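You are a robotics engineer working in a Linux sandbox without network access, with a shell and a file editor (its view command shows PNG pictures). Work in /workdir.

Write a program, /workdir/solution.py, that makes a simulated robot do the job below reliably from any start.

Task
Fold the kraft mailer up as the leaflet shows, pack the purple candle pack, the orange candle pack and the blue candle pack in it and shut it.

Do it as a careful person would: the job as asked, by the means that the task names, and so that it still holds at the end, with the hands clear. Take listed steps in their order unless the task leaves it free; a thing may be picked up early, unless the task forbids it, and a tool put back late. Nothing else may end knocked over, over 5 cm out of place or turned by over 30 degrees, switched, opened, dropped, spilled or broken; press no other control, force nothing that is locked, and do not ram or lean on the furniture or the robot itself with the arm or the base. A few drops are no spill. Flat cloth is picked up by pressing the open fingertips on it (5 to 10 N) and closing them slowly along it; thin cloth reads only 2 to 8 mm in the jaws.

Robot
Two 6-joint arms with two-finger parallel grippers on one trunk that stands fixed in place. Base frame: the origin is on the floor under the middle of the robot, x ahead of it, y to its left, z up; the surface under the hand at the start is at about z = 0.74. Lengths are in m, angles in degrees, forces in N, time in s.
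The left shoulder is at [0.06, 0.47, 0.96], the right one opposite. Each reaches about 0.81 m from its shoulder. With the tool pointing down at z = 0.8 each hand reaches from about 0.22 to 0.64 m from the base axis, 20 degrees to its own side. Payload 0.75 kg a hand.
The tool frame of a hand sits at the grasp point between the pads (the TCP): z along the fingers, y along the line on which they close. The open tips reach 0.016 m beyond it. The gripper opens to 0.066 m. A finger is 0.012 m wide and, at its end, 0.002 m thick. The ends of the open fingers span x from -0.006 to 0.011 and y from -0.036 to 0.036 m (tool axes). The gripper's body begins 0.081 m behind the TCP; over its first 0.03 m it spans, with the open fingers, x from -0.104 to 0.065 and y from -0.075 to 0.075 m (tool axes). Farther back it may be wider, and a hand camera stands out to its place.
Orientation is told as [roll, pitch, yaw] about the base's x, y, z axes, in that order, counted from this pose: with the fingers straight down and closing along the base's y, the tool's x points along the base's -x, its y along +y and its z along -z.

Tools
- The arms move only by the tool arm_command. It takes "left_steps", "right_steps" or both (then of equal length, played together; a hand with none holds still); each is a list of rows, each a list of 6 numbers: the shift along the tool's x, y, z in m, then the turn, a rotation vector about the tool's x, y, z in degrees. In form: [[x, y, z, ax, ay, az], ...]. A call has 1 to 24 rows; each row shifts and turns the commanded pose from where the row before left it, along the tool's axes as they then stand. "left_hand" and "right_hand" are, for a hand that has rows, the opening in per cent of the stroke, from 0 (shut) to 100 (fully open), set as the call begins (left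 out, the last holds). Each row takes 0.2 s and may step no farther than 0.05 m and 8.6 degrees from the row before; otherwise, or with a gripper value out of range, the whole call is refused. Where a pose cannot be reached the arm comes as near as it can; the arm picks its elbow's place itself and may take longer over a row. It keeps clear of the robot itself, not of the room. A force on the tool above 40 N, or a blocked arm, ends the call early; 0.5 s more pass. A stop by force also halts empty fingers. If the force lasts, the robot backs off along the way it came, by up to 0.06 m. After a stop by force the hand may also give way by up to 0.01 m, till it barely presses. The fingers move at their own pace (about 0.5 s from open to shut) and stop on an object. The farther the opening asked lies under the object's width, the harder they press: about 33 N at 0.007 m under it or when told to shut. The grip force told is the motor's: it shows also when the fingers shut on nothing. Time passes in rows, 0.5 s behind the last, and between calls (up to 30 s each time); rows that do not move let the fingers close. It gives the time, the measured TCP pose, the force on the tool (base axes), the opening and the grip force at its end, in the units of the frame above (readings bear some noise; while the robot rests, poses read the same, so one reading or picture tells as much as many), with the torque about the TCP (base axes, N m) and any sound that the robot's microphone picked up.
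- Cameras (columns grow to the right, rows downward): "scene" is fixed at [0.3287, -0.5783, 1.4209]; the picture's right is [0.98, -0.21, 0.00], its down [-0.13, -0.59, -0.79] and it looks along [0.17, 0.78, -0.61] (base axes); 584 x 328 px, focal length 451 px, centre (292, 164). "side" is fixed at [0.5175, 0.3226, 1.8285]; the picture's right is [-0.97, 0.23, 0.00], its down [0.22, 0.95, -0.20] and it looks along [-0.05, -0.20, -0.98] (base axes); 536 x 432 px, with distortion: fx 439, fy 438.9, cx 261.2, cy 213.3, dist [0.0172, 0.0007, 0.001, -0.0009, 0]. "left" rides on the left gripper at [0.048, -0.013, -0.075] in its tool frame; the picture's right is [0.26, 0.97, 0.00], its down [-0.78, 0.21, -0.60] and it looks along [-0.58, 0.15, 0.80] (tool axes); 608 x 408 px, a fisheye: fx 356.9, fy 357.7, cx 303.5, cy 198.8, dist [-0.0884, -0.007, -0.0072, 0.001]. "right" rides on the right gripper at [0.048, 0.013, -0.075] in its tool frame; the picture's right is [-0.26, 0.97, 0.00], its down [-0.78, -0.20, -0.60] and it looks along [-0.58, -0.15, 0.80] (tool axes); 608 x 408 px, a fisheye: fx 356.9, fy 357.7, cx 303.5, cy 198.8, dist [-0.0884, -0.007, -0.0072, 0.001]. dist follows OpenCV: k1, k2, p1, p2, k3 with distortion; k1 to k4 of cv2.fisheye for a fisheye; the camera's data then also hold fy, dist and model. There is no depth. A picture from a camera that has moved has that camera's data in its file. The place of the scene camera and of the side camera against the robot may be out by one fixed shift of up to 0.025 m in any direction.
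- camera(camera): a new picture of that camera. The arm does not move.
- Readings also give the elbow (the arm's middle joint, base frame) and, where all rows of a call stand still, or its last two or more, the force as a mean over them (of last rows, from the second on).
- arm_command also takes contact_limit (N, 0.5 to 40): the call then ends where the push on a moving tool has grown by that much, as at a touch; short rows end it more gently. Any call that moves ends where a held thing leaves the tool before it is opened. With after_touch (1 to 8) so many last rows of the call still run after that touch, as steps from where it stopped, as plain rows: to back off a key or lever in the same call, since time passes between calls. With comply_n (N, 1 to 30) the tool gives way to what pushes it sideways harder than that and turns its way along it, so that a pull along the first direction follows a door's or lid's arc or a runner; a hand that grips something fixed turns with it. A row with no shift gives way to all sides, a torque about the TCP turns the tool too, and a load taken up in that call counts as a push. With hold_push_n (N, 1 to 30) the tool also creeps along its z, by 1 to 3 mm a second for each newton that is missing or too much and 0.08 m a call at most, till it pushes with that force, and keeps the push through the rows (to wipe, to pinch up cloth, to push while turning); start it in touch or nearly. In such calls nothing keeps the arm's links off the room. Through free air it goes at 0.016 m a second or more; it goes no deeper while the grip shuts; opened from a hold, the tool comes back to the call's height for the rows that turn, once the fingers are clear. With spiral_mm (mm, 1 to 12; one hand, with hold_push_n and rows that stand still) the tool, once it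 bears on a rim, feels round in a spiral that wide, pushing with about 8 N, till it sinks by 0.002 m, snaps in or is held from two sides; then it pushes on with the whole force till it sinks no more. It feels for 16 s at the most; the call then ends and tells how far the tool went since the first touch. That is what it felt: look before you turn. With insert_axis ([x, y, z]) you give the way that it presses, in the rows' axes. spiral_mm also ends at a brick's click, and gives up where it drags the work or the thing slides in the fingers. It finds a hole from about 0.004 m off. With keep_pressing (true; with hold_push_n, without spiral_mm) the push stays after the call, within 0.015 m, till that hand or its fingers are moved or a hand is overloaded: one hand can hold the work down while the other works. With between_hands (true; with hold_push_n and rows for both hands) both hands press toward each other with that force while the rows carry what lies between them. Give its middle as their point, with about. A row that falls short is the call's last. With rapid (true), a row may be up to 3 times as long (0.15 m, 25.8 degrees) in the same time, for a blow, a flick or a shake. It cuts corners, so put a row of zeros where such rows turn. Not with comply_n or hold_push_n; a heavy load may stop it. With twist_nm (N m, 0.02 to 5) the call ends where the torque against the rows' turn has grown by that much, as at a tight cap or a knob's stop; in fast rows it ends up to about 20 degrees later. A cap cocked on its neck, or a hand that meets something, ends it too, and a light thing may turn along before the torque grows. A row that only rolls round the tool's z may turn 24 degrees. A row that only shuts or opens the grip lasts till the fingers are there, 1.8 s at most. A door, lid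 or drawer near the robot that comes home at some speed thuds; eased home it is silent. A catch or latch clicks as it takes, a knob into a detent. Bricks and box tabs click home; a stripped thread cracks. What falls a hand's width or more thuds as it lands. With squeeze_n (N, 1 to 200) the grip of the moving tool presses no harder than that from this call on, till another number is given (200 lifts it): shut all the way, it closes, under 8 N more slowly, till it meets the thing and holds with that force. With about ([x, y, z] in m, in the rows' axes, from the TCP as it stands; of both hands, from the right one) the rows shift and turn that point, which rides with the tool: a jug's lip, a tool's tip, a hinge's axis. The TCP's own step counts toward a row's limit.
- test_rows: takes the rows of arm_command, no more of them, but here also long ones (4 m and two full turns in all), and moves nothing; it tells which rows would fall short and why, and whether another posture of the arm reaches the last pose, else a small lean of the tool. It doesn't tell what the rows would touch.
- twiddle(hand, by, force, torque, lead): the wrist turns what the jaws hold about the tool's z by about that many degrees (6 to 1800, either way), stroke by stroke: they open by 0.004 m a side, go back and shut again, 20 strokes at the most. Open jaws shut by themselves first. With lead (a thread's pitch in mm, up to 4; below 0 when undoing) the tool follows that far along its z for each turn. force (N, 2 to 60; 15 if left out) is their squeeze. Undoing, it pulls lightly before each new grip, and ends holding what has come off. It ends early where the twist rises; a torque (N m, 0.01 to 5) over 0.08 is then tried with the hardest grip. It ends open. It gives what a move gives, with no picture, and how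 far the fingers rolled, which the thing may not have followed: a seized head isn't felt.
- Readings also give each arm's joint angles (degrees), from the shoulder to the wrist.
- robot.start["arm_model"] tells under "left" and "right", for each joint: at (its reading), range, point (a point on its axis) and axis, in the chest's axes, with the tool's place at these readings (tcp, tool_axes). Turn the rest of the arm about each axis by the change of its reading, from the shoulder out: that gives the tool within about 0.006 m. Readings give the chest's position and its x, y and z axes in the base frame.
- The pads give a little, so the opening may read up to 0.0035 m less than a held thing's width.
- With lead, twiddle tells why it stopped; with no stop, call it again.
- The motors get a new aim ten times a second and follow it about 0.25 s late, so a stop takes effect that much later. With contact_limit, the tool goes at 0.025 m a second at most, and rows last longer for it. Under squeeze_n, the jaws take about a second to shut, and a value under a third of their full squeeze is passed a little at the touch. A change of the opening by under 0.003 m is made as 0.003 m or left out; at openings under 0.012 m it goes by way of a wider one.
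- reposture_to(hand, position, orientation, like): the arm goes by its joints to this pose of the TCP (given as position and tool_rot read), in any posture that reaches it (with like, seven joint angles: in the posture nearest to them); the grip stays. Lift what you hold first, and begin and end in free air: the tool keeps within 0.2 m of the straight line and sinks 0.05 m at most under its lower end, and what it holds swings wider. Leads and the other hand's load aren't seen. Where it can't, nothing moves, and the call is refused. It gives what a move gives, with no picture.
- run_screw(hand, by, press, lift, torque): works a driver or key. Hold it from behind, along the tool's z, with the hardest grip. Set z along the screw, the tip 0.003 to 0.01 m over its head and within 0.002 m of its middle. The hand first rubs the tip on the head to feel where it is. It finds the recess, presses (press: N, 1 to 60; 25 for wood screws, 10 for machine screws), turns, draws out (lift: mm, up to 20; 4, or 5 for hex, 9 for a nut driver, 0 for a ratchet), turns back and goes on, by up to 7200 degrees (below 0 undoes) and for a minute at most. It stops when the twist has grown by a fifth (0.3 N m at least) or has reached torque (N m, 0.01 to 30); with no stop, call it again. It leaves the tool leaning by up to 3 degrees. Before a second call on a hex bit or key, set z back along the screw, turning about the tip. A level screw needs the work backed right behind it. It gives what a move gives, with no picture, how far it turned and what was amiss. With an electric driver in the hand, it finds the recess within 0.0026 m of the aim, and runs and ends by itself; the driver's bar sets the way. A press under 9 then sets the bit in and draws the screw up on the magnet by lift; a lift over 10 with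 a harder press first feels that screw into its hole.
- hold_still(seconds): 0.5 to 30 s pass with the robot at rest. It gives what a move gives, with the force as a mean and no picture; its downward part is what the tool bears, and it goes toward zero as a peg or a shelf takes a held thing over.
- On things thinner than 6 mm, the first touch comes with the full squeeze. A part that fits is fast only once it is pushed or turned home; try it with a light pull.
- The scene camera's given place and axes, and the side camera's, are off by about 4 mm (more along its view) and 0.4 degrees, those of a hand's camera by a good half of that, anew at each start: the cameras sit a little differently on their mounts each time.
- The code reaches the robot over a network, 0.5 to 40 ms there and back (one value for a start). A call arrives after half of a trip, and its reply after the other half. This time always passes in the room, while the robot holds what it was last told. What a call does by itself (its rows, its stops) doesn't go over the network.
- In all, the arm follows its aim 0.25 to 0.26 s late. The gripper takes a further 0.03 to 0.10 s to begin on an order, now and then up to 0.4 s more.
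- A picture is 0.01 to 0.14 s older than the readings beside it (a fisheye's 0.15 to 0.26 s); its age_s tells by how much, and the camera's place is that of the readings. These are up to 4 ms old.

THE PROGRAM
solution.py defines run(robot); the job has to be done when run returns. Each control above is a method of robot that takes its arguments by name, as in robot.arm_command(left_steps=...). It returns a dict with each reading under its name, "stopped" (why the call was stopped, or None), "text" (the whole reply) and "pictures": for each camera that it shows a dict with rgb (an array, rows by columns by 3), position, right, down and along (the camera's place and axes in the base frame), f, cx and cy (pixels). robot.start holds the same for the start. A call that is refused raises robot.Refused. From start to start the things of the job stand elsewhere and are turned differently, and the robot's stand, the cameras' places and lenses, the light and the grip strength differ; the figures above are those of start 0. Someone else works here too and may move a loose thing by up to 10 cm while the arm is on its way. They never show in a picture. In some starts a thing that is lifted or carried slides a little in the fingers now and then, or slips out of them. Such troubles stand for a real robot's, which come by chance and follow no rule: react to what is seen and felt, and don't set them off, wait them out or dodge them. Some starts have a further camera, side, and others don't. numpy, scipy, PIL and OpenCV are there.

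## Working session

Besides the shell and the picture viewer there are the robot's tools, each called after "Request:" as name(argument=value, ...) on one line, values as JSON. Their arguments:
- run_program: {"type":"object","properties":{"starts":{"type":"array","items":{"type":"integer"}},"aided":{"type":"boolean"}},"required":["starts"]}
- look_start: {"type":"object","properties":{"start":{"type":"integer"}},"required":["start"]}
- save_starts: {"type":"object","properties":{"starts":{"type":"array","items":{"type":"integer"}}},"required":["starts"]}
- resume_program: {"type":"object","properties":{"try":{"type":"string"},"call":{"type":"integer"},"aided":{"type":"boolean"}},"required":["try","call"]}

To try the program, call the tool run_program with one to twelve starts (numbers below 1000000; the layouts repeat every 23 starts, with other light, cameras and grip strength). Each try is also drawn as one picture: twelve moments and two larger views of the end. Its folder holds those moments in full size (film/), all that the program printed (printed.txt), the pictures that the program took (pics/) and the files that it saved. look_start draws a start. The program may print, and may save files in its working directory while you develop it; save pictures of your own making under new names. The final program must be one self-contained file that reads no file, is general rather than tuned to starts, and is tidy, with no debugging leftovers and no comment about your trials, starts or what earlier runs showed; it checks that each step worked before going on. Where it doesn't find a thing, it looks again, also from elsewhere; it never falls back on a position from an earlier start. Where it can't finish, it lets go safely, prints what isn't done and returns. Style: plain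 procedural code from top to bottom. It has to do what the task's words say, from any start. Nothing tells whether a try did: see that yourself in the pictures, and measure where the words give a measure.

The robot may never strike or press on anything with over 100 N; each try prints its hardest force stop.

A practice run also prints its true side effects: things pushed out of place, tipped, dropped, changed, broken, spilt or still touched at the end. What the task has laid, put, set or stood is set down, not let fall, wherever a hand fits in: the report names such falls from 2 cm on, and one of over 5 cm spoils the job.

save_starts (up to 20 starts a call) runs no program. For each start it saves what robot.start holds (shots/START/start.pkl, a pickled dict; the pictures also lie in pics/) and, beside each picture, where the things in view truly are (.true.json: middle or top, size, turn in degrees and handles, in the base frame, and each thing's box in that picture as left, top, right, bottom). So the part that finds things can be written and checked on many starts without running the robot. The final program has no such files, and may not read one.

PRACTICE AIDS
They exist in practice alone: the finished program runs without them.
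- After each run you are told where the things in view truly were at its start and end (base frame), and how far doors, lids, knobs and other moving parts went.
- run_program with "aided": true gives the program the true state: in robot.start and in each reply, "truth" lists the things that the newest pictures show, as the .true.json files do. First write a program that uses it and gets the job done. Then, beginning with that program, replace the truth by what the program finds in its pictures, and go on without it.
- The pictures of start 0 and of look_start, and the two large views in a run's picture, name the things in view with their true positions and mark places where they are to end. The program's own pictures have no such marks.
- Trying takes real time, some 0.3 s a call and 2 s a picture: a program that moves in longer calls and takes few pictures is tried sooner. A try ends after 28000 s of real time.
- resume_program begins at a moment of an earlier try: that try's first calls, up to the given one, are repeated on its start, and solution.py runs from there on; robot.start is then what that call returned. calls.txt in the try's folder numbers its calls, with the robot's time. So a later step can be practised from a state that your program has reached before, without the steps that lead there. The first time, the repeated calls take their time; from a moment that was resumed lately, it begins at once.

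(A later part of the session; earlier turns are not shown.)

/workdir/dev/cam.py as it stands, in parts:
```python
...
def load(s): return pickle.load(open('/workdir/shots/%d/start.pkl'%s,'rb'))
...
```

View /workdir/m1.png

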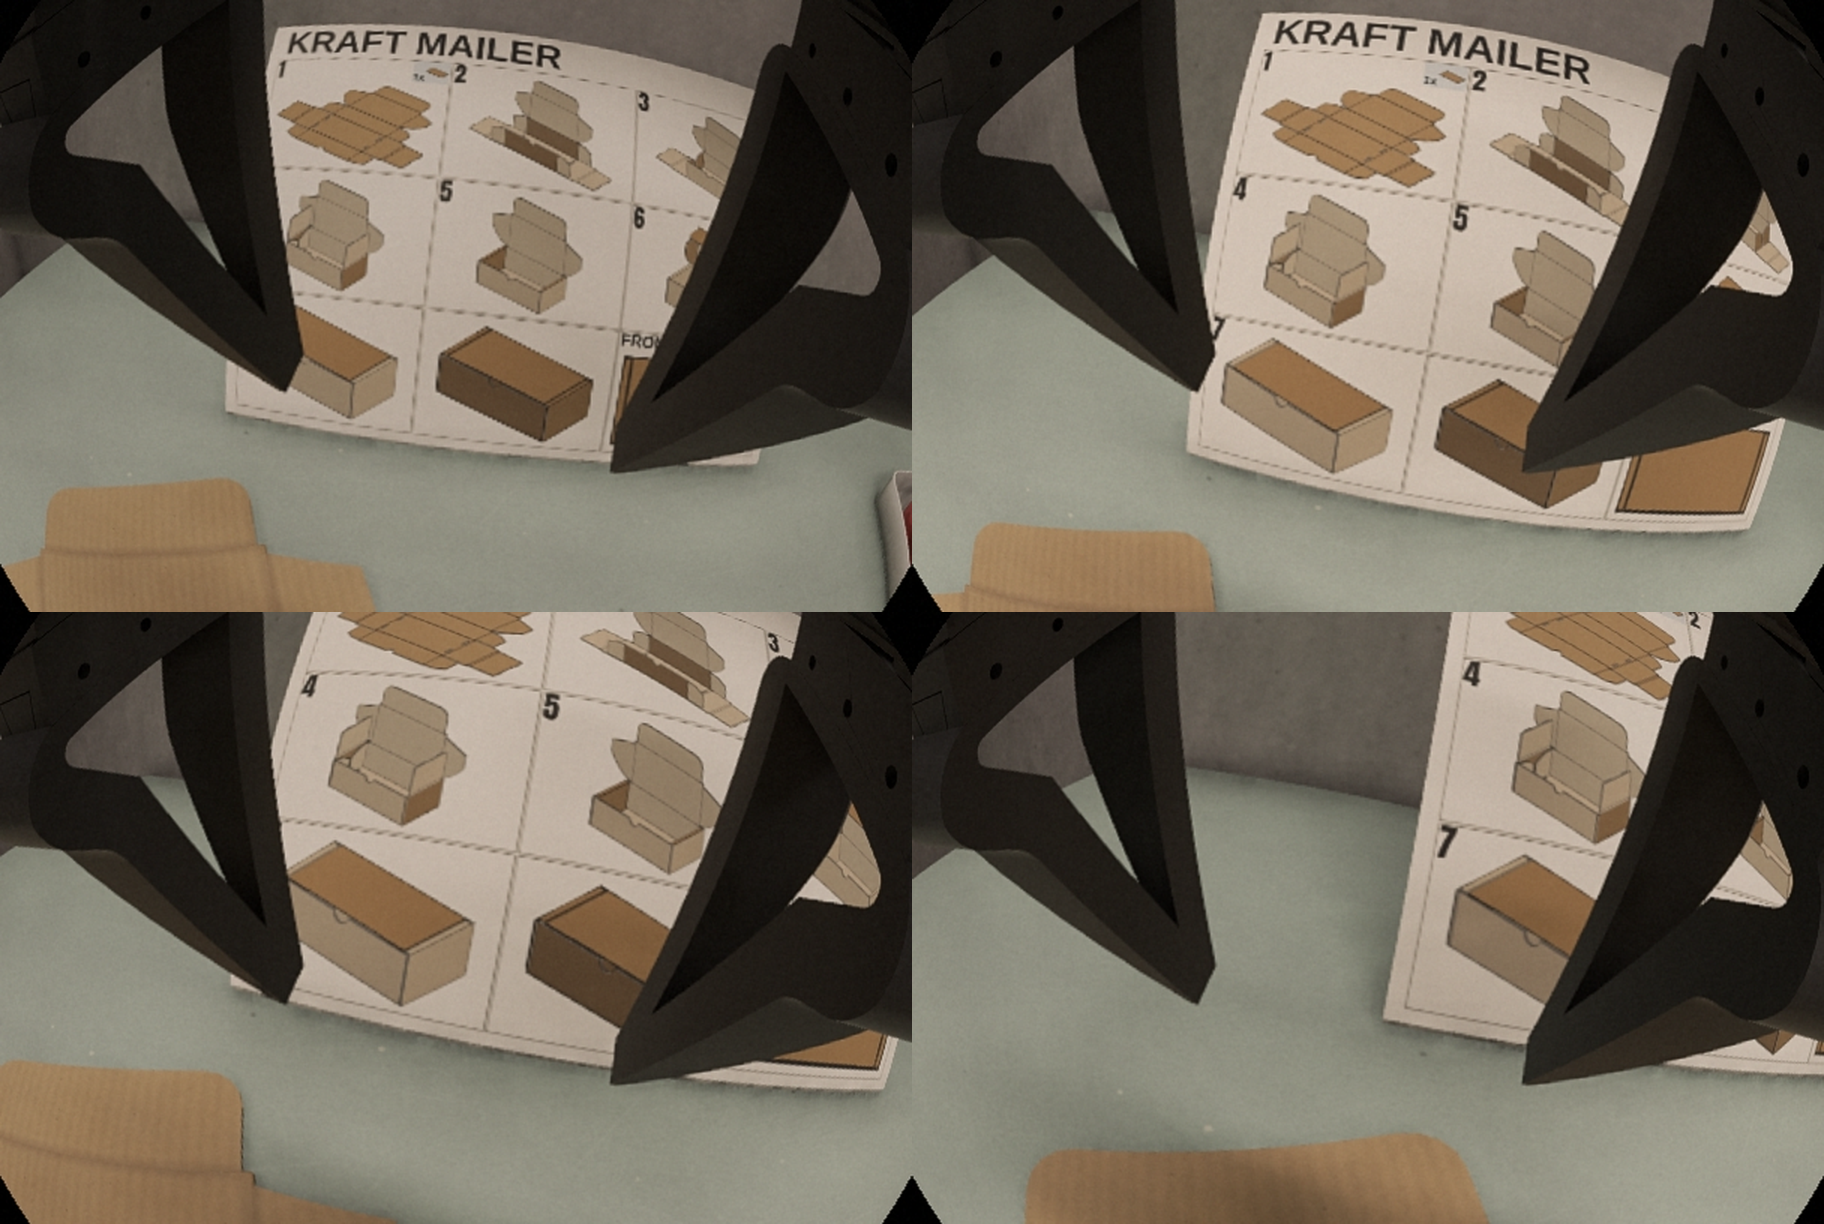

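View /workdir/m2.png

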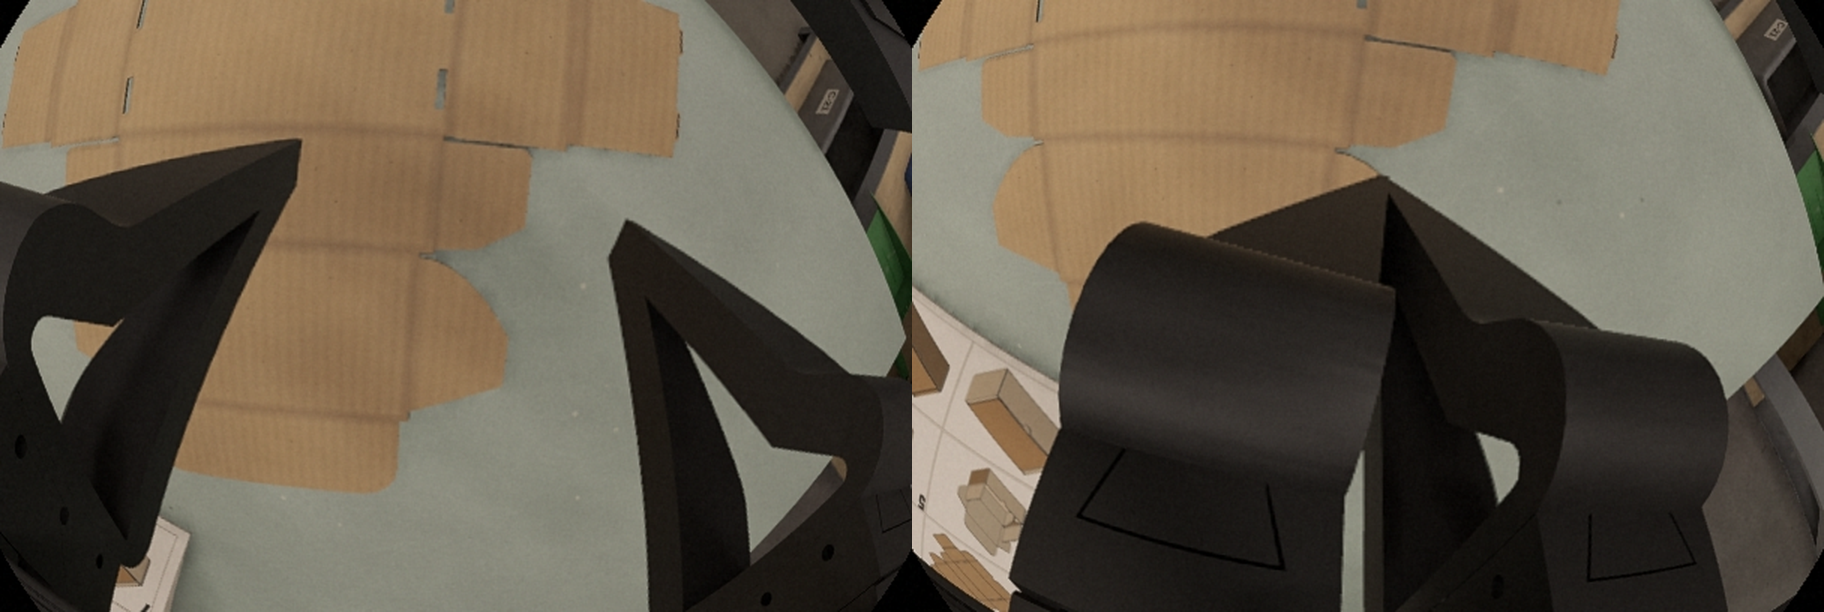

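```bash
cd /workdir; pip list 2>/dev/null | head -30; cat > dev/lib.py <<'E'
import numpy as np, os, sys, time, pickle, cv2
from scipy.spatial.transform import Rotation as Rot
np.set_printoptions(precision=4,suppress=True,linewidth=200)
R0=np.diag([-1.,1,-1])
def rot(rpy): return Rot.from_euler('xyz',rpy,degrees=True).as_matrix()@R0
def rpy(R): return Rot.from_matrix(R@R0).as_euler('xyz',degrees=True)
def rv(v): return Rot.from_rotvec(v).as_matrix()
def Rz(a): return rv([0,0,np.radians(a)])
def Ry(a): return rv([0,np.radians(a),0])
def Rx(a): return rv([np.radians(a),0,0])
def T(p,R):
    M=np.eye(4);M[:3,:3]=R;M[:3,3]=p;return M
def meas(r,h): return T(r[h+'_position'],rot(r[h+'_tool_rot']))
def rows_between(A,B,n):
    w=Rot.from_matrix(A[:3,:3].T@B[:3,:3]).as_rotvec();R=A[:3,:3];out=[]
    for i in range(n):
        out.append([float(x) for x in list(R.T@(B[:3,3]-A[:3,3])/n)+list(np.degrees(w)/n)]);R=R@rv(w/n)
    return out
def nrows(A,B,step,ang=8):
    w=Rot.from_matrix(A[:3,:3].T@B[:3,:3]).magnitude()
    return int(max(1,np.ceil(np.linalg.norm(B[:3,3]-A[:3,3])/step),np.ceil(np.degrees(w)/ang)))
class Bot:
    def __init__(s,robot):
        s.r=robot;s.last=robot.start;s.cmd={h:meas(robot.start,h) for h in('left','right')};s.log=[];s.verbose=True
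    def move(s,step=.03,ang=8,**kw):
        tg={h:kw.pop(h) for h in('left','right') if h in kw}
        tg={h:(v if isinstance(v,list) else [v]) for h,v in tg.items()}
        rows={h:[] for h in tg};cur={h:s.cmd[h] for h in tg}
        for i in range(len(next(iter(tg.values())))):
            n=max(nrows(cur[h],tg[h][i],step,ang) for h in tg)
            for h in tg: rows[h]+=rows_between(cur[h],tg[h][i],n);cur[h]=tg[h][i]
        N=len(next(iter(rows.values())))
        for k in range(0,N,24):
            r=s.r.arm_command(**{h+'_steps':rows[h][k:k+24] for h in tg},**kw);s.last=r
            if r['stopped']: break
        for h in tg:
            s.cmd[h]=cur[h]
            if s.verbose: print(' ',h,cur[h][:3,3],np.round(rpy(cur[h][:3,:3]),1),'err',np.round(1000*(np.array(r[h+'_position'])-cur[h][:3,3]),1),'F',r[h+'_contact_force'],'gap',r[h+'_finger_gap'],'t',r['clock'])
        extra=[l for l in r['text'].split('\n') if not l.startswith(('left','right','chest','clock','truth'))]
        if extra or r['stopped']: print('   !!',r['stopped'],extra)
        if r['stopped']:
            for h in tg: s.cmd[h]=meas(r,h)
        return r
    def snap(s,cam,tag=''):
        r=s.r.camera(camera=cam)
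        s.log.append(dict(tag=tag,cam=cam,pic=r['pictures'][cam],truth=r.get('truth'),read={k:v for k,v in s.last.items() if k not in('pictures','truth')},cmd=dict(s.cmd)))
        return r
    def save(s): pickle.dump(dict(log=s.log,start={k:v for k,v in s.r.start.items()}),open('log.pkl','wb'))
def mailer(truth):
    m=[t for t in truth if t['name']=='kraft mailer'][0]
    return T([m['centre'][0],m['centre'][1],0.74],Rz(m['yaw']))
def angles(truth): return {t['name'][13:]:t['now'] for t in truth if 'now' in t}
E
cat > solution.py <<'E'
import sys; sys.path.insert(0,'/workdir/dev')
from lib import *
def run(robot):
    b=Bot(robot);M=mailer(robot.start['truth']);c=M[:3,3]
    print(robot.test_rows(left_steps=[[0,0,0,0,0,0]])['text'])
    print(robot.test_rows(left_steps=[[-.5,0,0,0,0,0]]))
    rng=np.random.default_rng(1)
    park={'left':T([.3,.42,1.0],R0),'right':T([.3,-.42,1.0],R0)}
    b.move(left=park['left'],right=park['right'])
    b.snap('scene');b.snap('side')
    for h,sg in(('left',1),('right',-1)):
        for i in range(22):
            az=-55*sg+rng.uniform(-15,15)
            R=Rz(az)@Ry(-rng.uniform(-10,45))@Rx(rng.uniform(-25,25))@Rz(rng.uniform(-80,80)+(40*sg))@R0
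            p=np.array([.36,.1*sg,0])+[rng.uniform(-.06,.06),rng.uniform(-.04,.12)*sg,rng.uniform(.80,.93)]
            if h=='right': p[2]=max(p[2],.88)
            t=robot.test_rows(**{h+'_steps':rows_between(b.cmd[h],T(p,R),8)})
            if i<3: print(t['text'])
            b.move(**{h:T(p,R)},step=.045)
            b.snap(h)
        b.move(**{h:park[h]})
    b.save()
E
```

```text
(no output)
```

Request:
run_program(starts=[3], aided=true)

```text
start 3: the program ran to its end; ended at 110 s after 139 calls; force stops 0; side effects: none; picture: runs/004_start3/film.png
truly, at the start (base frame, m): kraft mailer middle [0.362, 0.038, 0.741], turned -51.0 degrees; candle pack middle [0.321, -0.263, 0.787], turned -179.0 degrees; kraft mailer inside top [0.365, 0.041, 0.743], turned -51.0 degrees; candle pack middle [0.322, -0.327, 0.787], turned -179.0 degrees; candle pack middle [0.324, -0.391, 0.787], turned -179.0 degrees; kraft mailer front wall middle [0.295, -0.016, 0.741], turned to 0.0 degrees (shut 90.0, open 0.0); order rack middle [0.322, -0.327, 0.756], turned -179.0 degrees; kraft mailer left front ear middle [0.218, 0.08, 0.741], turned to -0.0 degrees (shut 90.0, open 0.0); kraft mailer right front ear middle [0.374, -0.112, 0.741], turned to -0.0 degrees (shut 90.0, open 0.0); kraft mailer left outer wall middle [0.277, 0.144, 0.741], turned to -0.0 degrees (shut 90.0, open 0.0); red t-shirt middle [0.67, -0.457, 0.767], its own corners (two of the hem, then the upper outer ends) [[0.644, -0.534, 0.745], [0.567, -0.38, 0.745], [0.695, -0.393, 0.745], [0.683, -0.478, 0.745]], the middle of its top edge [0.697, -0.39, 0.746], 19% lying open; kraft mailer right outer wall middle [0.448, -0.067, 0.741], turned to -0.0 degrees (shut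 90.0, open 0.0); kraft mailer back wall middle [0.43, 0.093, 0.741], turned to -0.0 degrees (shut 90.0, open 0.0); kraft mailer left wall top middle [0.254, 0.171, 0.741], turned to -0.0 degrees (shut 90.0, open 0.0); plastic tray middle [0.65, -0.47, 0.758], turned -90.0 degrees; kraft mailer left back ear middle [0.35, 0.188, 0.741], turned to 0.0 degrees (shut 90.0, open 0.0)
truly, at the end (base frame, m): kraft mailer middle [0.362, 0.038, 0.741], turned -51.0 degrees; candle pack middle [0.321, -0.263, 0.787], turned -179.0 degrees; kraft mailer inside top [0.365, 0.041, 0.743], turned -51.0 degrees; candle pack middle [0.322, -0.327, 0.787], turned -179.0 degrees; candle pack middle [0.324, -0.391, 0.787], turned -179.0 degrees; kraft mailer left back ear middle [0.35, 0.188, 0.741], turned to 0.0 degrees (shut 90.0, open 0.0); kraft mailer left lid wing middle [0.422, 0.236, 0.741], turned to 0.0 degrees (shut 90.0, open 0.0); kraft mailer left wall top middle [0.254, 0.171, 0.741], turned to -0.0 degrees (shut 90.0, open 0.0); kraft mailer left outer wall middle [0.277, 0.144, 0.741], turned to -0.0 degrees (shut 90.0, open 0.0); kraft mailer left inner wall middle [0.232, 0.199, 0.741], turned to 0.0 degrees (shut 90.0, open 0.0); order rack middle [0.322, -0.327, 0.756], turned -179.0 degrees; kraft mailer back wall middle [0.43, 0.093, 0.741], turned to -0.0 degrees (shut 90.0, open 0.0); kraft mailer lid middle [0.495, 0.146, 0.741], turned to -0.0 degrees (shut 90.0, open 0.0); kraft mailer tuck flap middle [0.558, 0.198, 0.741], turned to -0.0 degrees (shut 90.0, open 0.0); kraft mailer left front ear middle [0.218, 0.08, 0.741], turned to -0.0 degrees (shut 90.0, open 0.0); kraft mailer right front ear middle [0.374, -0.112, 0.741], turned to -0.0 degrees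 (shut 90.0, open 0.0)
truly, parts that move: kraft mailer front wall turns from 90 (shut) to 0 (open) degrees: 0 at the start, 0 to 0 on the way, 0 at the end; kraft mailer left front ear turns from 90 (shut) to 0 (open) degrees: -0 at the start, -0 to -0 on the way, -0 at the end; kraft mailer right front ear turns from 90 (shut) to 0 (open) degrees: -0 at the start, -0 to -0 on the way, -0 at the end; kraft mailer left outer wall turns from 90 (shut) to 0 (open) degrees: -0 at the start, -0 to -0 on the way, -0 at the end; kraft mailer right outer wall turns from 90 (shut) to 0 (open) degrees: -0 at the start, -0 to -0 on the way, -0 at the end; kraft mailer back wall turns from 90 (shut) to 0 (open) degrees: -0 at the start, -0 to -0 on the way, -0 at the end; kraft mailer left wall top turns from 90 (shut) to 0 (open) degrees: -0 at the start, -0 to -0 on the way, -0 at the end; kraft mailer left back ear turns from 90 (shut) to 0 (open) degrees: 0 at the start, 0 to 0 on the way, 0 at the end
w is in reach
  right [ 0.3371 -0.1233  0.9223] [ 22.3 -13.9  32. ] err [-3.1 -3.7 -1.8] F [-5.8, -5.8, -0.3] gap 0.066 t 61.5
every row is in reach
  right [ 0.377 -0.121  0.88 ] [ 44.9 -10.5 -15.4] err [2.9 0.3 4.4] F [1.1, 1.4, 3.0] gap 0.066 t 63.4
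  right [ 0.3343 -0.1797  0.88  ] [ 5.   7.6 90.9] err [-0.1 -3.4 -0.7] F [-6.3, -6.5, -0.9] gap 0.066 t 66.7
  right [ 0.4199 -0.1019  0.9104] [ 35.8 -30.1 -44. ] err [ 0.4 -5.6 -2.2] F [-4.0, -7.1, 2.1] gap 0.066 t 70.7
  right [ 0.3913 -0.0642  0.88  ] [ 33.4 -10.5  -4.9] err [-2.2 -3.8 -1.9] F [-5.8, -5.5, 1.0] gap 0.066 t 72.5
  right [ 0.3674 -0.122   0.9029] [ 15.3 -19.4 -38.5] err [ 0.3 -5.8 -6.9] F [-1.1, -3.3, -3.5] gap 0.066 t 74.2
  right [ 0.3345 -0.1852  0.88  ] [ 26.6 -29.4  31.3] err [2.6 1.1 2.9] F [3.2, 2.5, 1.2] gap 0.066 t 76.8
  right [ 0.3635 -0.1579  0.88  ] [ -1.6 -43.   47.5] err [ 1.3 -3.5  2.5] F [-2.7, -2.9, 0.1] gap 0.066 t 78.5
  right [ 0.4142 -0.0847  0.88  ] [ 26.8   5.2 -46.9] err [ -8.9 -14.9  -2.7] F [-6.8, -6.3, 0.6] gap 0.066 t 81.7
  right [ 0.3055 -0.088   0.88  ] [ 30.9  -5.4 -58.7] err [ -2.9 -32.2 -20.7] F [3.4, 6.2, -3.1] gap 0.066 t 83.1
  right [ 0.3956 -0.1675  0.9099] [ 11.3 -24.7  89.3] err [-65.9  25.9 -34. ] F [0.6, 2.2, -4.1] gap 0.066 t 85.1
  right [ 0.3112 -0.1559  0.88  ] [-17.  -12.5   9.1] err [19.6 79.4 -6.8] F [-5.3, -9.4, -0.2] gap 0.066 t 87.6
  right [ 0.3781 -0.157   0.88  ] [-20.   -6.4  46.6] err [-12.6  31.3 -25. ] F [5.9, 9.3, -2.2] gap 0.066 t 89.2
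  right [ 0.3024 -0.0731  0.88  ] [ 16.9 -27.8 -13.9] err [90.8 43.6 16.8] F [-4.6, -10.4, -0.2] gap 0.066 t 91.3
  right [ 0.3026 -0.1922  0.88  ] [ 21.7  11.7 -12. ] err [  1.5 115.8 -17. ] F [4.4, 6.8, -2.7] gap 0.066 t 93.0
  right [ 0.3159 -0.1219  0.88  ] [ 43.9  -7.5 -21.2] err [54.4 61.4  2.9] F [-1.3, -8.5, 1.6] gap 0.066 t 94.3
  right [ 0.3747 -0.0787  0.88  ] [-24.4  -1.9  92.5] err [57.6 -5.7  6.6] F [-7.3, -8.9, -0.2] gap 0.066 t 98.1
  right [ 0.3038 -0.1892  0.9023] [ 4.3  7.  32.6] err [ 53.1 104.1 -20.6] F [6.6, 8.2, -2.3] gap 0.066 t 99.9
  right [ 0.3029 -0.0705  0.9254] [ 26.6  10.3 -21.6] err [109.6  75.2   8.9] F [-4.4, -9.7, 0.1] gap 0.066 t 102.0
  right [ 0.3078 -0.0866  0.88  ] [ -8.3 -42.   60.5] err [116.2  83.9  14.1] F [1.7, 1.1, 2.5] gap 0.066 t 105.1
  right [ 0.3691 -0.2147  0.88  ] [ 16.5 -12.6   2.6] err [ 27.3  75.4 -10.5] F [5.1, 7.9, -4.0] gap 0.066 t 107.3
  right [ 0.3  -0.42  1.  ] [0. 0. 0.] err [-107.3  151.   -70.6] F [3.8, 4.7, 0.5] gap 0.066 t 109.8
```

```bash
cd /workdir; head -32 runs/004_start3/printed.txt | cut -c1-500; python3 -c "
import pickle
L=pickle.load(open('runs/004_start3/log.pkl','rb'))['log']
for i in (30,31,32): print(L[i]['read']['text']); print(L[i]['read'].keys())
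from PIL import Image
W=Image.new('RGB',(304*6,204*4))
for i,l in enumerate(L[2:26]): W.paste(Image.fromarray(l['pic']['rgb']).resize((304,204)),(304*(i%6),204*(i//6)))
W.save('m1.png')
"
```

```text
every row is in reach
{'stopped': None, 'text': 'left hand would fall short: row 1 (row 1: the arm is stretched; short by 0.441 m and 0.0 degrees; no clear posture reaches the last pose from here)', 'left hand would fall short': 'row 1 (row 1: the arm is stretched; short by 0.441 m and 0.0 degrees; no clear posture reaches the last pose from here)', 'truth': [{'name': 'kraft mailer', 'centre': [0.362, 0.038, 0.741], 'size': [0.206, 0.108, 0.003], 'yaw': -51.0, 'tilt': 0, 'foot_top_z': [0.74, 0.743]}, {'name': 'candle
  left [0.3  0.42 1.  ] [0. 0. 0.] err [ 0.4 -1.2 -3.6] F [6.0, -2.5, 2.1] gap 0.066 t 3.6
  right [ 0.3  -0.42  1.  ] [0. 0. 0.] err [1.6 0.5 0.3] F [7.1, 1.9, 1.9] gap 0.066 t 3.6
every row is in reach
  left [0.3374 0.1277 0.9076] [-37.5  27.4  40.8] err [-0.   0.7  4.8] F [-0.4, 0.6, 4.2] gap 0.066 t 6.0
every row is in reach
  left [0.3646 0.1128 0.9025] [-25.1  18.3  14.5] err [-2.4  0.   2.1] F [-5.8, 5.2, 0.3] gap 0.066 t 7.5
every row is in reach
  left [0.3244 0.102  0.8975] [-22.7  -6.2 -37.6] err [ 2.  -0.7 -3.8] F [7.4, -6.0, -1.5] gap 0.066 t 9.7
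  left [0.387  0.1466 0.836 ] [-25.7 -13.9  59. ] err [-0.5  3.6  2.9] F [-3.1, 6.6, 1.3] gap 0.066 t 12.9
  left [0.3748 0.1843 0.8797] [ 19.7 -39.4 -93.4] err [  2.4 -19.3 -15.8] F [3.6, -5.7, -5.4] gap 0.066 t 15.9
  left [0.3075 0.1626 0.9108] [ 5.5  5.7 -8.8] err [ 66.6   7.1 -49.3] F [-0.4, -1.8, -4.3] gap 0.066 t 16.9
  left [0.3613 0.1805 0.8192] [ 10.  -14.4 -11.3] err [104.3 -62.5  22.5] F [-5.7, 4.3, 3.9] gap 0.066 t 18.1
  left [0.3963 0.0906 0.8106] [ 18.8 -24.9 -55.4] err [ 57.3 -51.1  74.9] F [-4.5, 6.9, 4.3] gap 0.066 t 19.9
  left [0.3329 0.0611 0.8839] [-10.8 -40.    1.5] err [59.8 -7.4  6. ] F [4.6, -5.5, -5.5] gap 0.066 t 21.5
  left [0.3767 0.1888 0.9253] [ -6.9 -36.8 -55.2] err [  22.3 -123.8  -27. ] F [3.7, -4.9, -7.2] gap 0.066 t 22.4
  left [0.3707 0.0639 0.8875] [  9.7 -23.7 -37. ] err [  45.7 -115.9   60.1] F [-3.1, 9.8, 1.8] gap 0.066 t 24.0
  left [0.3295 0.183  0.8275] [-28.5 -29.   37. ] err [  88.5 -212.2   59.6] F [0.4, -1.1, 3.7] gap 0.066 t 25.7
  left [0.345  0.1107 0.8899] [ 14.3  10.2 -58.4] err [  38.8 -193.8   52. ] F [-2.7, 10.4, 0.5] gap 0.066 t 28.9
  left [0.3505 0.0769 0.8823] [-25.1 -11.  -62.8] err [  33.  -194.6   48.1] F [2.3, -5.1, -1.7] gap 0.066 t 30.6
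  left [0.4041 0.1611 0.9053] [ -9.3 -29.5 -25.1] err [  24.2 -193.    69.1] F [7.1, -8.8, -1.9] gap 0.066 t 32.7
  left [0.3292 0.1011 0.8095] [-11.   22.4  54.8] err [  84.3 -211.    62. ] F [-7.0, 11.6, 2.4] gap 0.066 t 35.6
  left [0.3451 0.1273 0.8864] [ 20.6 -26.8 -83.8] err [  42.1 -197.2   38.6] F [4.7, -10.4, -5.3] gap 0.066 t 39.8
  left [0.3438 0.1317 0.8478] [-18.9 -20.7  26.8] err [  67.7 -200.9   58.5] F [-3.5, 10.3, 2.9] gap 0.066 t 43.0
  left [0.3376 0.1523 0.9263] [-10.8   0.8 -56.6] err [  18.9 -186.7   20.7] F [-2.5, 2.8, -3.4] gap 0.066 t 45.7
  left [0.4101 0.1703 0.865 ] [-23.3 -27.8  18.5] err [  42.5 -204.    90.2] F [-4.6, 8.0, 3.2] gap 0.066 t 48.4
  left [0.3607 0.1856 0.8384] [ -8.1 -20.6 -87.1] err [  77.4 -210.7   63.7] F [0.4, -1.6, -3.5] gap 0.066 t 51.1
  left [0.3482 0.1072 0.9101] [-11.1  23.2  62.2] err [  67.5 -170.4   64.9] F [1.6, -1.2, -4.6] gap 0.066 t 54.9
  left [0.3  0.42 1.  ] [0. 0. 0.] err [  60.2 -173.6  -73.7] F [4.6, -5.8, -0.9] gap 0.066 t 57.6
every row is in reach
  right [ 0.3278 -0.1946  0.88  ] [ 19.8 -28.  -22.7] err [-0.8 -5.7 -1.7] F [-2.0, -5.1, 1.9] gap 0.066 t 59.4
clock: 74.2
left_position: [0.3595, 0.2489, 0.9255]
left_tool_rot: [-24.3, -47.7, 9.7]
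left_contact_force: [2.3, -3.9, -1.9]
left_wrist_torque: [0.0, 0.01, -0.01]
left_finger_gap: 0.066
left_gripper_force: 0.1
left_joint angles: [46.8, -8.2, 0.0, 144.5, -105.6, 20.3, 143.1]
left_elbow: [0.0712, 0.458, 1.2649]
right_position: [0.3677, -0.1278, 0.896]
right_tool_rot: [14.1, -20.1, -38.0]
right_contact_force: [-1.1, -3.3, -3.5]
right_wrist_torque: [0.03, 0.06, 0.05]
right_finger_gap: 0.066
right_gripper_force: 0.1
right_joint angles: [56.9, 18.4, 0.0, 101.2, -27.2, 50.5, 108.0]
right_elbow: [0.143, -0.343, 1.2261]
right joints allow a turn about the tool's z of: [60.0, -280.0]
chest position: [-0.0002, -0.0001, 0.96]
chest axes: [[1.0, 0.0, 0.0], [0.0, 1.0, 0.0], [0.0, 0.0, 1.0]]
dict_keys(['stopped', 'text', 'clock', 'left_position', 'left_tool_rot', 'left_contact_force', 'left_wrist_torque', 'left_finger_gap', 'left_gripper_force', 'left_joint angles', 'left_elbow', 'right_position', 'right_tool_rot', 'right_contact_force', 'right_wrist_torque', 'right_finger_gap', 'right_gripper_force', 'right_joint angles', 'right_elbow', "right joints allow a turn about the tool's z of", 'chest position', 'chest axes'])
clock: 76.8
left_position: [0.3595, 0.2491, 0.9255]
left_tool_rot: [-24.3, -47.7, 9.7]
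left_contact_force: [2.1, -3.1, -1.0]
left_wrist_torque: [-0.01, 0.01, 0.01]
left_finger_gap: 0.066
left_gripper_force: 0.0
left_joint angles: [46.8, -8.2, 0.0, 144.6, -105.6, 20.3, 143.1]
left_elbow: [0.0712, 0.458, 1.2649]
right_position: [0.3371, -0.1841, 0.8829]
right_tool_rot: [25.9, -30.2, 31.7]
right_contact_force: [3.2, 2.5, 1.2]
right_wrist_torque: [-0.05, -0.01, -0.01]
right_finger_gap: 0.066
right_gripper_force: 0.1
right_joint angles: [33.7, 5.2, 0.0, 130.6, 63.8, 27.9, -59.0]
right_elbow: [0.132, -0.422, 1.253]
right joints allow a turn about the tool's z of: [230.0, -110.0]
chest position: [-0.0002, -0.0001, 0.96]
chest axes: [[1.0, 0.0, 0.0], [0.0, 1.0, 0.0], [0.0, 0.0, 1.0]]
dict_keys(['stopped', 'text', 'clock', 'left_position', 'left_tool_rot', 'left_contact_force', 'left_wrist_torque', 'left_finger_gap', 'left_gripper_force', 'left_joint angles', 'left_elbow', 'right_position', 'right_tool_rot', 'right_contact_force', 'right_wrist_torque', 'right_finger_gap', 'right_gripper_force', 'right_joint angles', 'right_elbow', "right joints allow a turn about the tool's z of", 'chest position', 'chest axes'])
clock: 78.5
left_position: [0.3592, 0.2492, 0.9257]
left_tool_rot: [-24.3, -47.7, 9.7]
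left_contact_force: [3.0, -2.7, -1.4]
left_wrist_torque: [0.01, 0.02, -0.02]
left_finger_gap: 0.066
left_gripper_force: 0.0
left_joint angles: [46.8, -8.2, 0.0, 144.6, -105.6, 20.3, 143.1]
left_elbow: [0.0712, 0.458, 1.2649]
right_position: [0.3648, -0.1614, 0.8825]
right_tool_rot: [-2.4, -42.9, 47.9]
right_contact_force: [-2.7, -2.9, 0.1]
right_wrist_torque: [-0.01, -0.05, -0.04]
right_finger_gap: 0.066
right_gripper_force: 0.0
right_joint angles: [45.8, 7.0, 0.0, 130.7, 62.5, -1.1, -64.0]
right_elbow: [0.127, -0.401, 1.2511]
right joints allow a turn about the tool's z of: [250.0, -170.0]
chest position: [-0.0002, -0.0001, 0.96]
chest axes: [[1.0, 0.0, 0.0], [0.0, 1.0, 0.0], [0.0, 0.0, 1.0]]
dict_keys(['stopped', 'text', 'clock', 'left_position', 'left_tool_rot', 'left_contact_force', 'left_wrist_torque', 'left_finger_gap', 'left_gripper_force', 'left_joint angles', 'left_elbow', 'right_position', 'right_tool_rot', 'right_contact_force', 'right_wrist_torque', 'right_finger_gap', 'right_gripper_force', 'right_joint angles', 'right_elbow', "right joints allow a turn about the tool's z of", 'chest position', 'chest axes'])
```

View /workdir/m1.png

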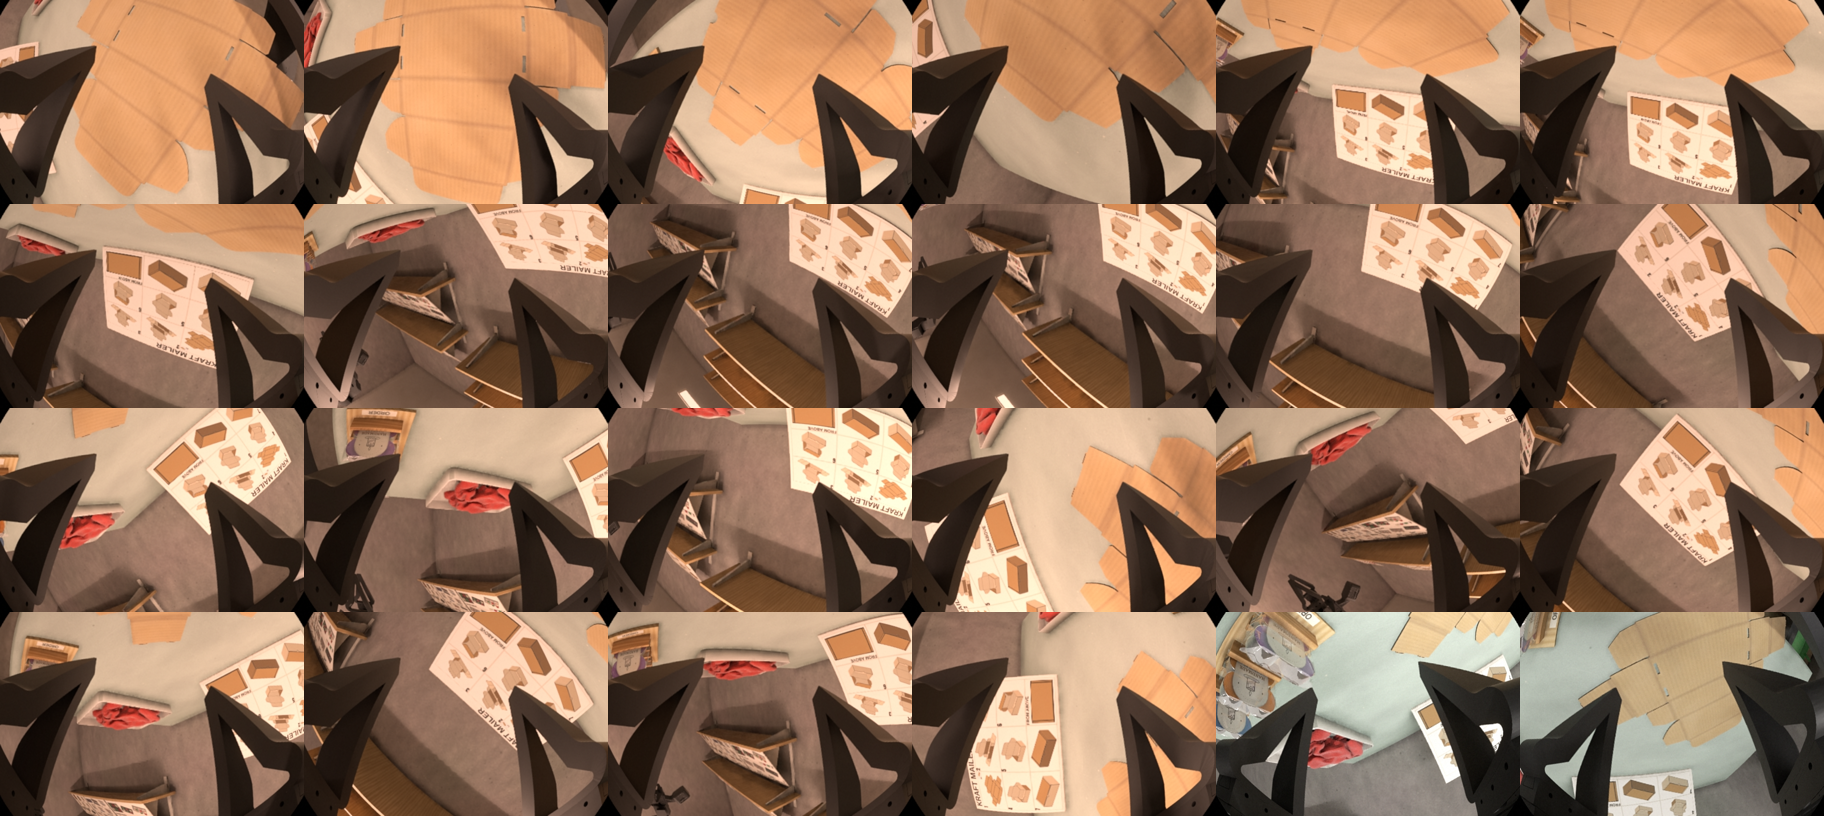

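```bash
cd /workdir; cat >> dev/lib.py <<'E'

class Kin:
    """six joints, product of exponentials"""
    def __init__(s,start,h):
        m=start['arm_model'][h];ix=[0,1,3,4,5,6];C=np.array(start['chest position'])
        s.q0=np.radians(np.array(m['at'])[ix]);s.lim=np.radians(np.array(m['range'])[ix])
        s.pt=np.array(m['point'])[ix]+C;a=np.array(m['axis'])[ix];s.ax=a/np.linalg.norm(a,axis=1)[:,None]
        R=np.array(m['tool_axes']).T;u,_,v=np.linalg.svd(R);s.T0=T(np.array(m['tcp'])+C,u@v)
    def fk(s,q,full=False):
        R=np.eye(3);p=np.zeros(3);pts=[];axs=[]
        Rs=Rot.from_rotvec(s.ax*(q-s.q0)[:,None]).as_matrix()
        for i in range(6):
            pts.append(R@s.pt[i]+p);axs.append(R@s.ax[i])
            p=p+R@(s.pt[i]-Rs[i]@s.pt[i]);R=R@Rs[i]
        M=T(p,R)@s.T0
        if not full: return M
        pts=np.array(pts);axs=np.array(axs)
        return M,np.vstack([np.cross(axs,M[:3,3]-pts).T,axs.T]),pts,axs
    def ik(s,M,q,it=40):
        q=q.copy()
        for _ in range(it):
            A,J,_,_=s.fk(q,True)
            e=np.r_[M[:3,3]-A[:3,3],Rot.from_matrix(M[:3,:3]@A[:3,:3].T).as_rotvec()]
            if np.linalg.norm(e)<1e-5: return q
            d=np.linalg.solve(J.T@J+1e-5*np.eye(6),J.T@e);q+=d*min(1,.4/np.abs(d).max())
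        return None
def joints(r,h): return np.radians(np.array(r[h+'_joint angles'])[[0,1,3,4,5,6]])
E
cat > dev/t2.py <<'E'
from lib import *
D=pickle.load(open('/workdir/runs/004_start3/log.pkl','rb'))
for h in('left','right'):
    K=Kin(D['start'],h)
    M,J,p,a=K.fk(np.zeros(6),True);print(h,'\n',M,'\n',p,'\n',a)
    for l in D['log'][2:46:4]:
        A=K.fk(joints(l['read'],h));B=meas(l['read'],h)
        print(np.round(np.degrees(joints(l['read'],h))),np.round(1000*(A[:3,3]-B[:3,3]),1),np.degrees(Rot.from_matrix(A[:3,:3]@B[:3,:3].T).magnitude()).round(2))
    l=[l for l in D['log'] if l['cam']==h]
    for x in l[:3]:
        p=x['pic'];C=T(p['position'],np.array([p['right'],p['down'],p['along']]).T)
        print(np.linalg.inv(meas(x['read'],h))@C)
E
cd dev; python3 t2.py
```

```text
left 
 [[ 1.      0.0009 -0.0008  0.1194]
 [-0.0009  1.     -0.0001  0.4699]
 [ 0.0008  0.0001  1.      1.7597]
 [ 0.      0.      0.      1.    ]] 
 [[0.0598 0.4699 0.912 ]
 [0.0598 0.4699 0.96  ]
 [0.1194 0.4699 1.26  ]
 [0.1193 0.4699 1.46  ]
 [0.1194 0.4699 1.56  ]
 [0.1195 0.4699 1.6647]] 
 [[ 0.      0.     -1.    ]
 [ 0.0001  1.      0.    ]
 [ 0.0001  1.     -0.    ]
 [-0.      0.     -1.    ]
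 [ 0.      1.      0.    ]
 [ 0.      0.     -1.    ]]
[ 38.   7. 124.  72.  31.  29.] [0.  0.2 0.1] 0.08
[  45.   11.  132. -168.    8.  176.] [-0.6 -0.4 -0. ] 0.05
[  56.   34.  123. -166.   63.  175.] [ 0.2 -0.2  0.7] 0.1
[ 72.  65.  16. -45.  87.  11.] [0.3 0.2 0. ] 0.16
[  68.   35.   91. -113.   32.   73.] [0.3 0.2 0.3] 0.04
[ 54.  32.  92. -94.   3.  72.] [-0.4 -0.5  0.7] 0.12
[  47.   -8.  144. -106.   20.  143.] [-0.2  0.1 -0.3] 0.07
[  47.   -8.  144. -106.   20.  143.] [-0.2 -0.3  0.7] 0.05
[  47.   -8.  145. -106.   20.  143.] [-0.  -0.3  0.6] 0.14
[  47.   -8.  145. -106.   20.  143.] [-0.3  0.4 -0.2] 0.1
[  47.   -8.  145. -106.   20.  143.] [-0.3  0.   0.2] 0.09
[[ 0.2559 -0.7738 -0.5796  0.046 ]
 [ 0.9667  0.2058  0.1522 -0.0131]
 [ 0.0015 -0.5992  0.8006 -0.0747]
 [ 0.      0.      0.      1.    ]]
[[ 0.2551 -0.7748 -0.5785  0.0463]
 [ 0.9669  0.2025  0.1554 -0.0126]
 [-0.0032 -0.599   0.8008 -0.0748]
 [ 0.      0.      0.      1.    ]]
[[ 0.2556 -0.7767 -0.5756  0.0471]
 [ 0.9667  0.2037  0.1544 -0.0113]
 [-0.0027 -0.596   0.8031 -0.0747]
 [ 0.      0.      0.      1.    ]]
right 
 [[ 1.     -0.0009 -0.0006  0.1194]
 [ 0.0009  1.     -0.     -0.4701]
 [ 0.0006  0.      1.      1.7598]
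 [ 0.      0.      0.      1.    ]] 
 [[ 0.0598 -0.4701  0.912 ]
 [ 0.0598 -0.4701  0.96  ]
 [ 0.1193 -0.4701  1.26  ]
 [ 0.1194 -0.4701  1.46  ]
 [ 0.1194 -0.4701  1.5601]
 [ 0.1194 -0.4701  1.6648]] 
 [[ 0.      0.      1.    ]
 [-0.0001  1.      0.    ]
 [-0.0001  1.     -0.    ]
 [ 0.0002 -0.      1.    ]
 [-0.      1.      0.    ]
 [ 0.0002 -0.      1.    ]]
[ 12. -20. 122.  -0.  78.  12.] [-0.  -0.3  0.2] 0.07
[ 12. -20. 123.  -0.  78.  12.] [-0.2  0.   0.1] 0.1
[ 12. -20. 123.  -0.  78.  12.] [-0.3  0.1 -0.3] 0.09
[ 12. -21. 123.  -0.  78.  12.] [-0.2 -0.2  0.1] 0.07
[ 12. -21. 123.  -0.  78.  12.] [-0.  -0.1 -0. ] 0.07
[ 12. -21. 123.  -0.  78.  12.] [-0.4 -0.1 -0.2] 0.1
[ 41.  14. 122.  88.  16. -30.] [-0.2 -0.6 -0.4] 0.09
[ 57.  18. 101. -27.  50. 108.] [-0.5  0.2 -0.3] 0.06
[ 68.  14. 123. 118. -31. -18.] [-0.4 -0.  -0.3] 0.09
[ 64.  36.  74. 145. -63. -30.] [-0.3 -0.3 -0.7] 0.08
[  54.   24.   93.  175.  -52. -120.] [-0.6 -0.1 -0. ] 0.12
[[-0.2577 -0.7742 -0.5782  0.0473]
 [ 0.9663 -0.2084 -0.1513  0.0126]
 [-0.0034 -0.5976  0.8018 -0.0745]
 [ 0.      0.      0.      1.    ]]
[[-0.2557 -0.7747 -0.5785  0.0474]
 [ 0.9667 -0.2071 -0.1503  0.0123]
 [-0.0034 -0.5976  0.8018 -0.0755]
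 [ 0.      0.      0.      1.    ]]
[[-0.2569 -0.7757 -0.5765  0.0471]
 [ 0.9664 -0.2082 -0.1503  0.0124]
 [-0.0036 -0.5958  0.8031 -0.0752]
 [ 0.      0.      0.      1.    ]]
```

```bash
cd /workdir; python3 - <<'E'
s=open('dev/lib.py').read()
s=s[:s.index('class Kin:')]
s+='''
SH={'left':np.array([.06,.47,.96]),'right':np.array([.06,-.47,.96])}
SG={'left':np.array([-1,1,1,-1,1,-1.]),'right':np.ones(6)}
LIM=np.radians([[-175,175],[-104,70],[2,178],[-175,175],[-105,126],[-175,175]])
def joints(r,h): return np.radians(np.array(r[h+'_joint angles'])[[0,1,3,4,5,6]])*SG[h]
def _ry(a): c,s=np.cos(a),np.sin(a);return np.array([[c,0,s],[0,1,0],[-s,0,c]])
def _rz(a): c,s=np.cos(a),np.sin(a);return np.array([[c,-s,0],[s,c,0],[0,0,1]])
def fk(h,q,full=False):
    R1=_rz(q[0]);R2=R1@_ry(q[1]);e=SH[h]+R2@[.0595,0,.3];R3=R2@_ry(q[2]);w=e+.3*R3[:,2]
    R4=R3@_rz(q[3]);R5=R4@_ry(q[4]);R6=R5@_rz(q[5]);M=T(w+.2*R6[:,2],R6)
    if not full: return M
    pts=np.array([SH[h],SH[h],e,w,w,w]);ax=np.array([R1[:,2],R2[:,1],R3[:,1],R4[:,2],R5[:,1],R6[:,2]])
    return M,np.vstack([np.cross(ax,M[:3,3]-pts).T,ax.T]),pts,ax
def ik(h,M,flip=False):
    w=M[:3,3]-.2*M[:3,2]-SH[h];r=np.hypot(w[0],w[1]);d=np.hypot(r,w[2]);a=np.hypot(.0595,.3);o=np.arctan2(.0595,.3)
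    c=(d*d-a*a-.09)/(.6*a)
    if abs(c)>1: return None
    g=np.arccos(c);q1=np.arctan2(w[1],w[0]);q2=np.arctan2(r,w[2])-np.arctan2(.3*np.sin(g),a+.3*c)-o;q3=g+o
    W=(_rz(q1)@_ry(q2+q3)).T@M[:3,:3];s=-1 if flip else 1
    return np.array([q1,q2,q3,np.arctan2(s*W[1,2],s*W[0,2]),s*np.arccos(np.clip(W[2,2],-1,1)),np.arctan2(s*W[2,1],-s*W[2,0])])
def ok(q,m=4): return q is not None and np.all(q>LIM[:,0]+np.radians(m)) and np.all(q<LIM[:,1]-np.radians(m)) and q[2]>np.radians(22) and abs(q[4])>np.radians(10)
def jpath(h,A,B,step=.04,ang=7.5):
    qa,qb=ik(h,A),ik(h,B);n=max(nrows(A,B,step,ang),int(np.ceil(np.degrees(np.abs(qb-qa).max())/12)))
    while True:
        P=[A]+[fk(h,qa+(qb-qa)*(i+1)/n) for i in range(n-1)]+[B]
        if all(nrows(P[i],P[i+1],step,ang)==1 for i in range(n)): return P[1:]
        n+=1
'''
open('dev/lib.py','w').write(s)
E
cat > dev/t2.py <<'E'
from lib import *
D=pickle.load(open('/workdir/runs/004_start3/log.pkl','rb'))
for h in('left','right'):
    for l in D['log'][2:46:8]:
        q=joints(l['read'],h);A=fk(h,q);B=meas(l['read'],h)
        print(np.round(np.degrees(q)),np.round(1000*(A[:3,3]-B[:3,3]),1),np.degrees(Rot.from_matrix(A[:3,:3]@B[:3,:3].T).magnitude()).round(2),np.degrees(ik(h,B,q[4]<0)-q).round(1))
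E
cd dev; python3 t2.py; cd ..
cat > solution.py <<'E'
import sys; sys.path.insert(0,'/workdir/dev')
from lib import *
def run(robot):
    b=Bot(robot);M=mailer(robot.start['truth']);c=M[:3,3]
    rng=np.random.default_rng(1)
    park={'left':T([.3,.42,1.0],R0),'right':T([.3,-.42,1.0],R0)}
    b.move(left=park['left'],right=park['right'])
    b.snap('scene');b.snap('side')
    cam=np.array([-.58,0,.8])
    for h,sg in(('left',1),('right',-1)):
        n=0
        while n<24:
            R=Rz(rng.uniform(-180,180));R=R@Ry(rng.uniform(0,55))@R.T@Rz(rng.uniform(-180,180))@R0
            p=c+[rng.uniform(-.12,.2),rng.uniform(-.15,.2)*sg,rng.uniform(.05,.2)]
            A=T(p,R);q=ik(h,A)
            if not ok(q,15) or q[4]<np.radians(20) or abs(q[3])>np.radians(110): continue
            if p[0]<.27 or (p-.15*R[:,2])[0]<.2: continue
            d=R@cam;o=p+R@[.048,0,-.075]
            if d[2]>-.6: continue
            hit=o+d*(.74-o[2])/d[2];l=np.linalg.inv(M)@np.r_[hit,1]
            k=max(abs(abs(l[0])-.12)/.06,abs(l[1]-.04)/.12)
            if k>1: continue
            if h=='right' and p[1]<-.12 and p[2]<.88: continue
            P=jpath(h,b.cmd[h],A)
            if min(x[2,3] for x in P)<.785 or len(P)>30: continue
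            b.move(**{h:P},step=.045)
            robot.hold_still(seconds=.5);b.last=robot.hold_still(seconds=.5)
            b.snap(h);n+=1
        up=b.cmd[h].copy();up[2,3]=1.0
        b.move(**{h:up})
        b.move(**{h:jpath(h,b.cmd[h],park[h])},step=.045)
    b.save()
E
```

```text
[-38.   7. 124. -72.  31. -29.] [ 0.3  0.2 -0.1] 0.1 [-0.  -0.  -0.   0.1 -0.  -0.2]
[ -56.   34.  123.  166.   63. -175.] [ 0.6 -0.1  0.5] 0.1 [-0.   0.1  0.1  0.1  0.1 -0.1]
[-68.  35.  91. 113.  32. -73.] [0.7 0.3 0.1] 0.06 [-0.1 -0.   0.   0.   0.  -0.1]
[ -47.   -8.  144.  106.   20. -143.] [ 0.   0.1 -0.7] 0.13 [-0.1 -0.1 -0.  -0.1  0.1  0. ]
[ -47.   -8.  145.  106.   20. -143.] [ 0.2 -0.3  0.2] 0.08 [ 0.  -0.   0.1  0.1 -0.1  0. ]
[ -47.   -8.  145.  106.   20. -143.] [-0.1  0.1 -0.2] 0.1 [ 0.  -0.  -0.1 -0.2 -0.1  0.1]
[ 12. -20. 122.  -0.  78.  12.] [ 0.1 -0.2  0.1] 0.05 [0.  0.  0.  0.  0.  0.1]
[ 12. -20. 123.  -0.  78.  12.] [-0.2  0.3 -0.4] 0.15 [-0.  -0.  -0.1 -0.   0.   0.1]
[ 12. -21. 123.  -0.  78.  12.] [ 0.1  0.  -0.2] 0.05 [ 0.  -0.  -0.  -0.   0.1  0.1]
[ 41.  14. 122.  88.  16. -30.] [ 0.1 -0.3 -0.5] 0.12 [ 0.1 -0.1 -0.  -0.  -0.2  0.1]
[ 68.  14. 123. 118. -31. -18.] [ 0.1  0.2 -0.4] 0.15 [ 0.  -0.1 -0.   0.1 -0.1  0.1]
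[  54.   24.   93.  175.  -52. -120.] [-0.3  0.1 -0.2] 0.17 [-0.  -0.   0.  -0.1  0.1  0.2]
```

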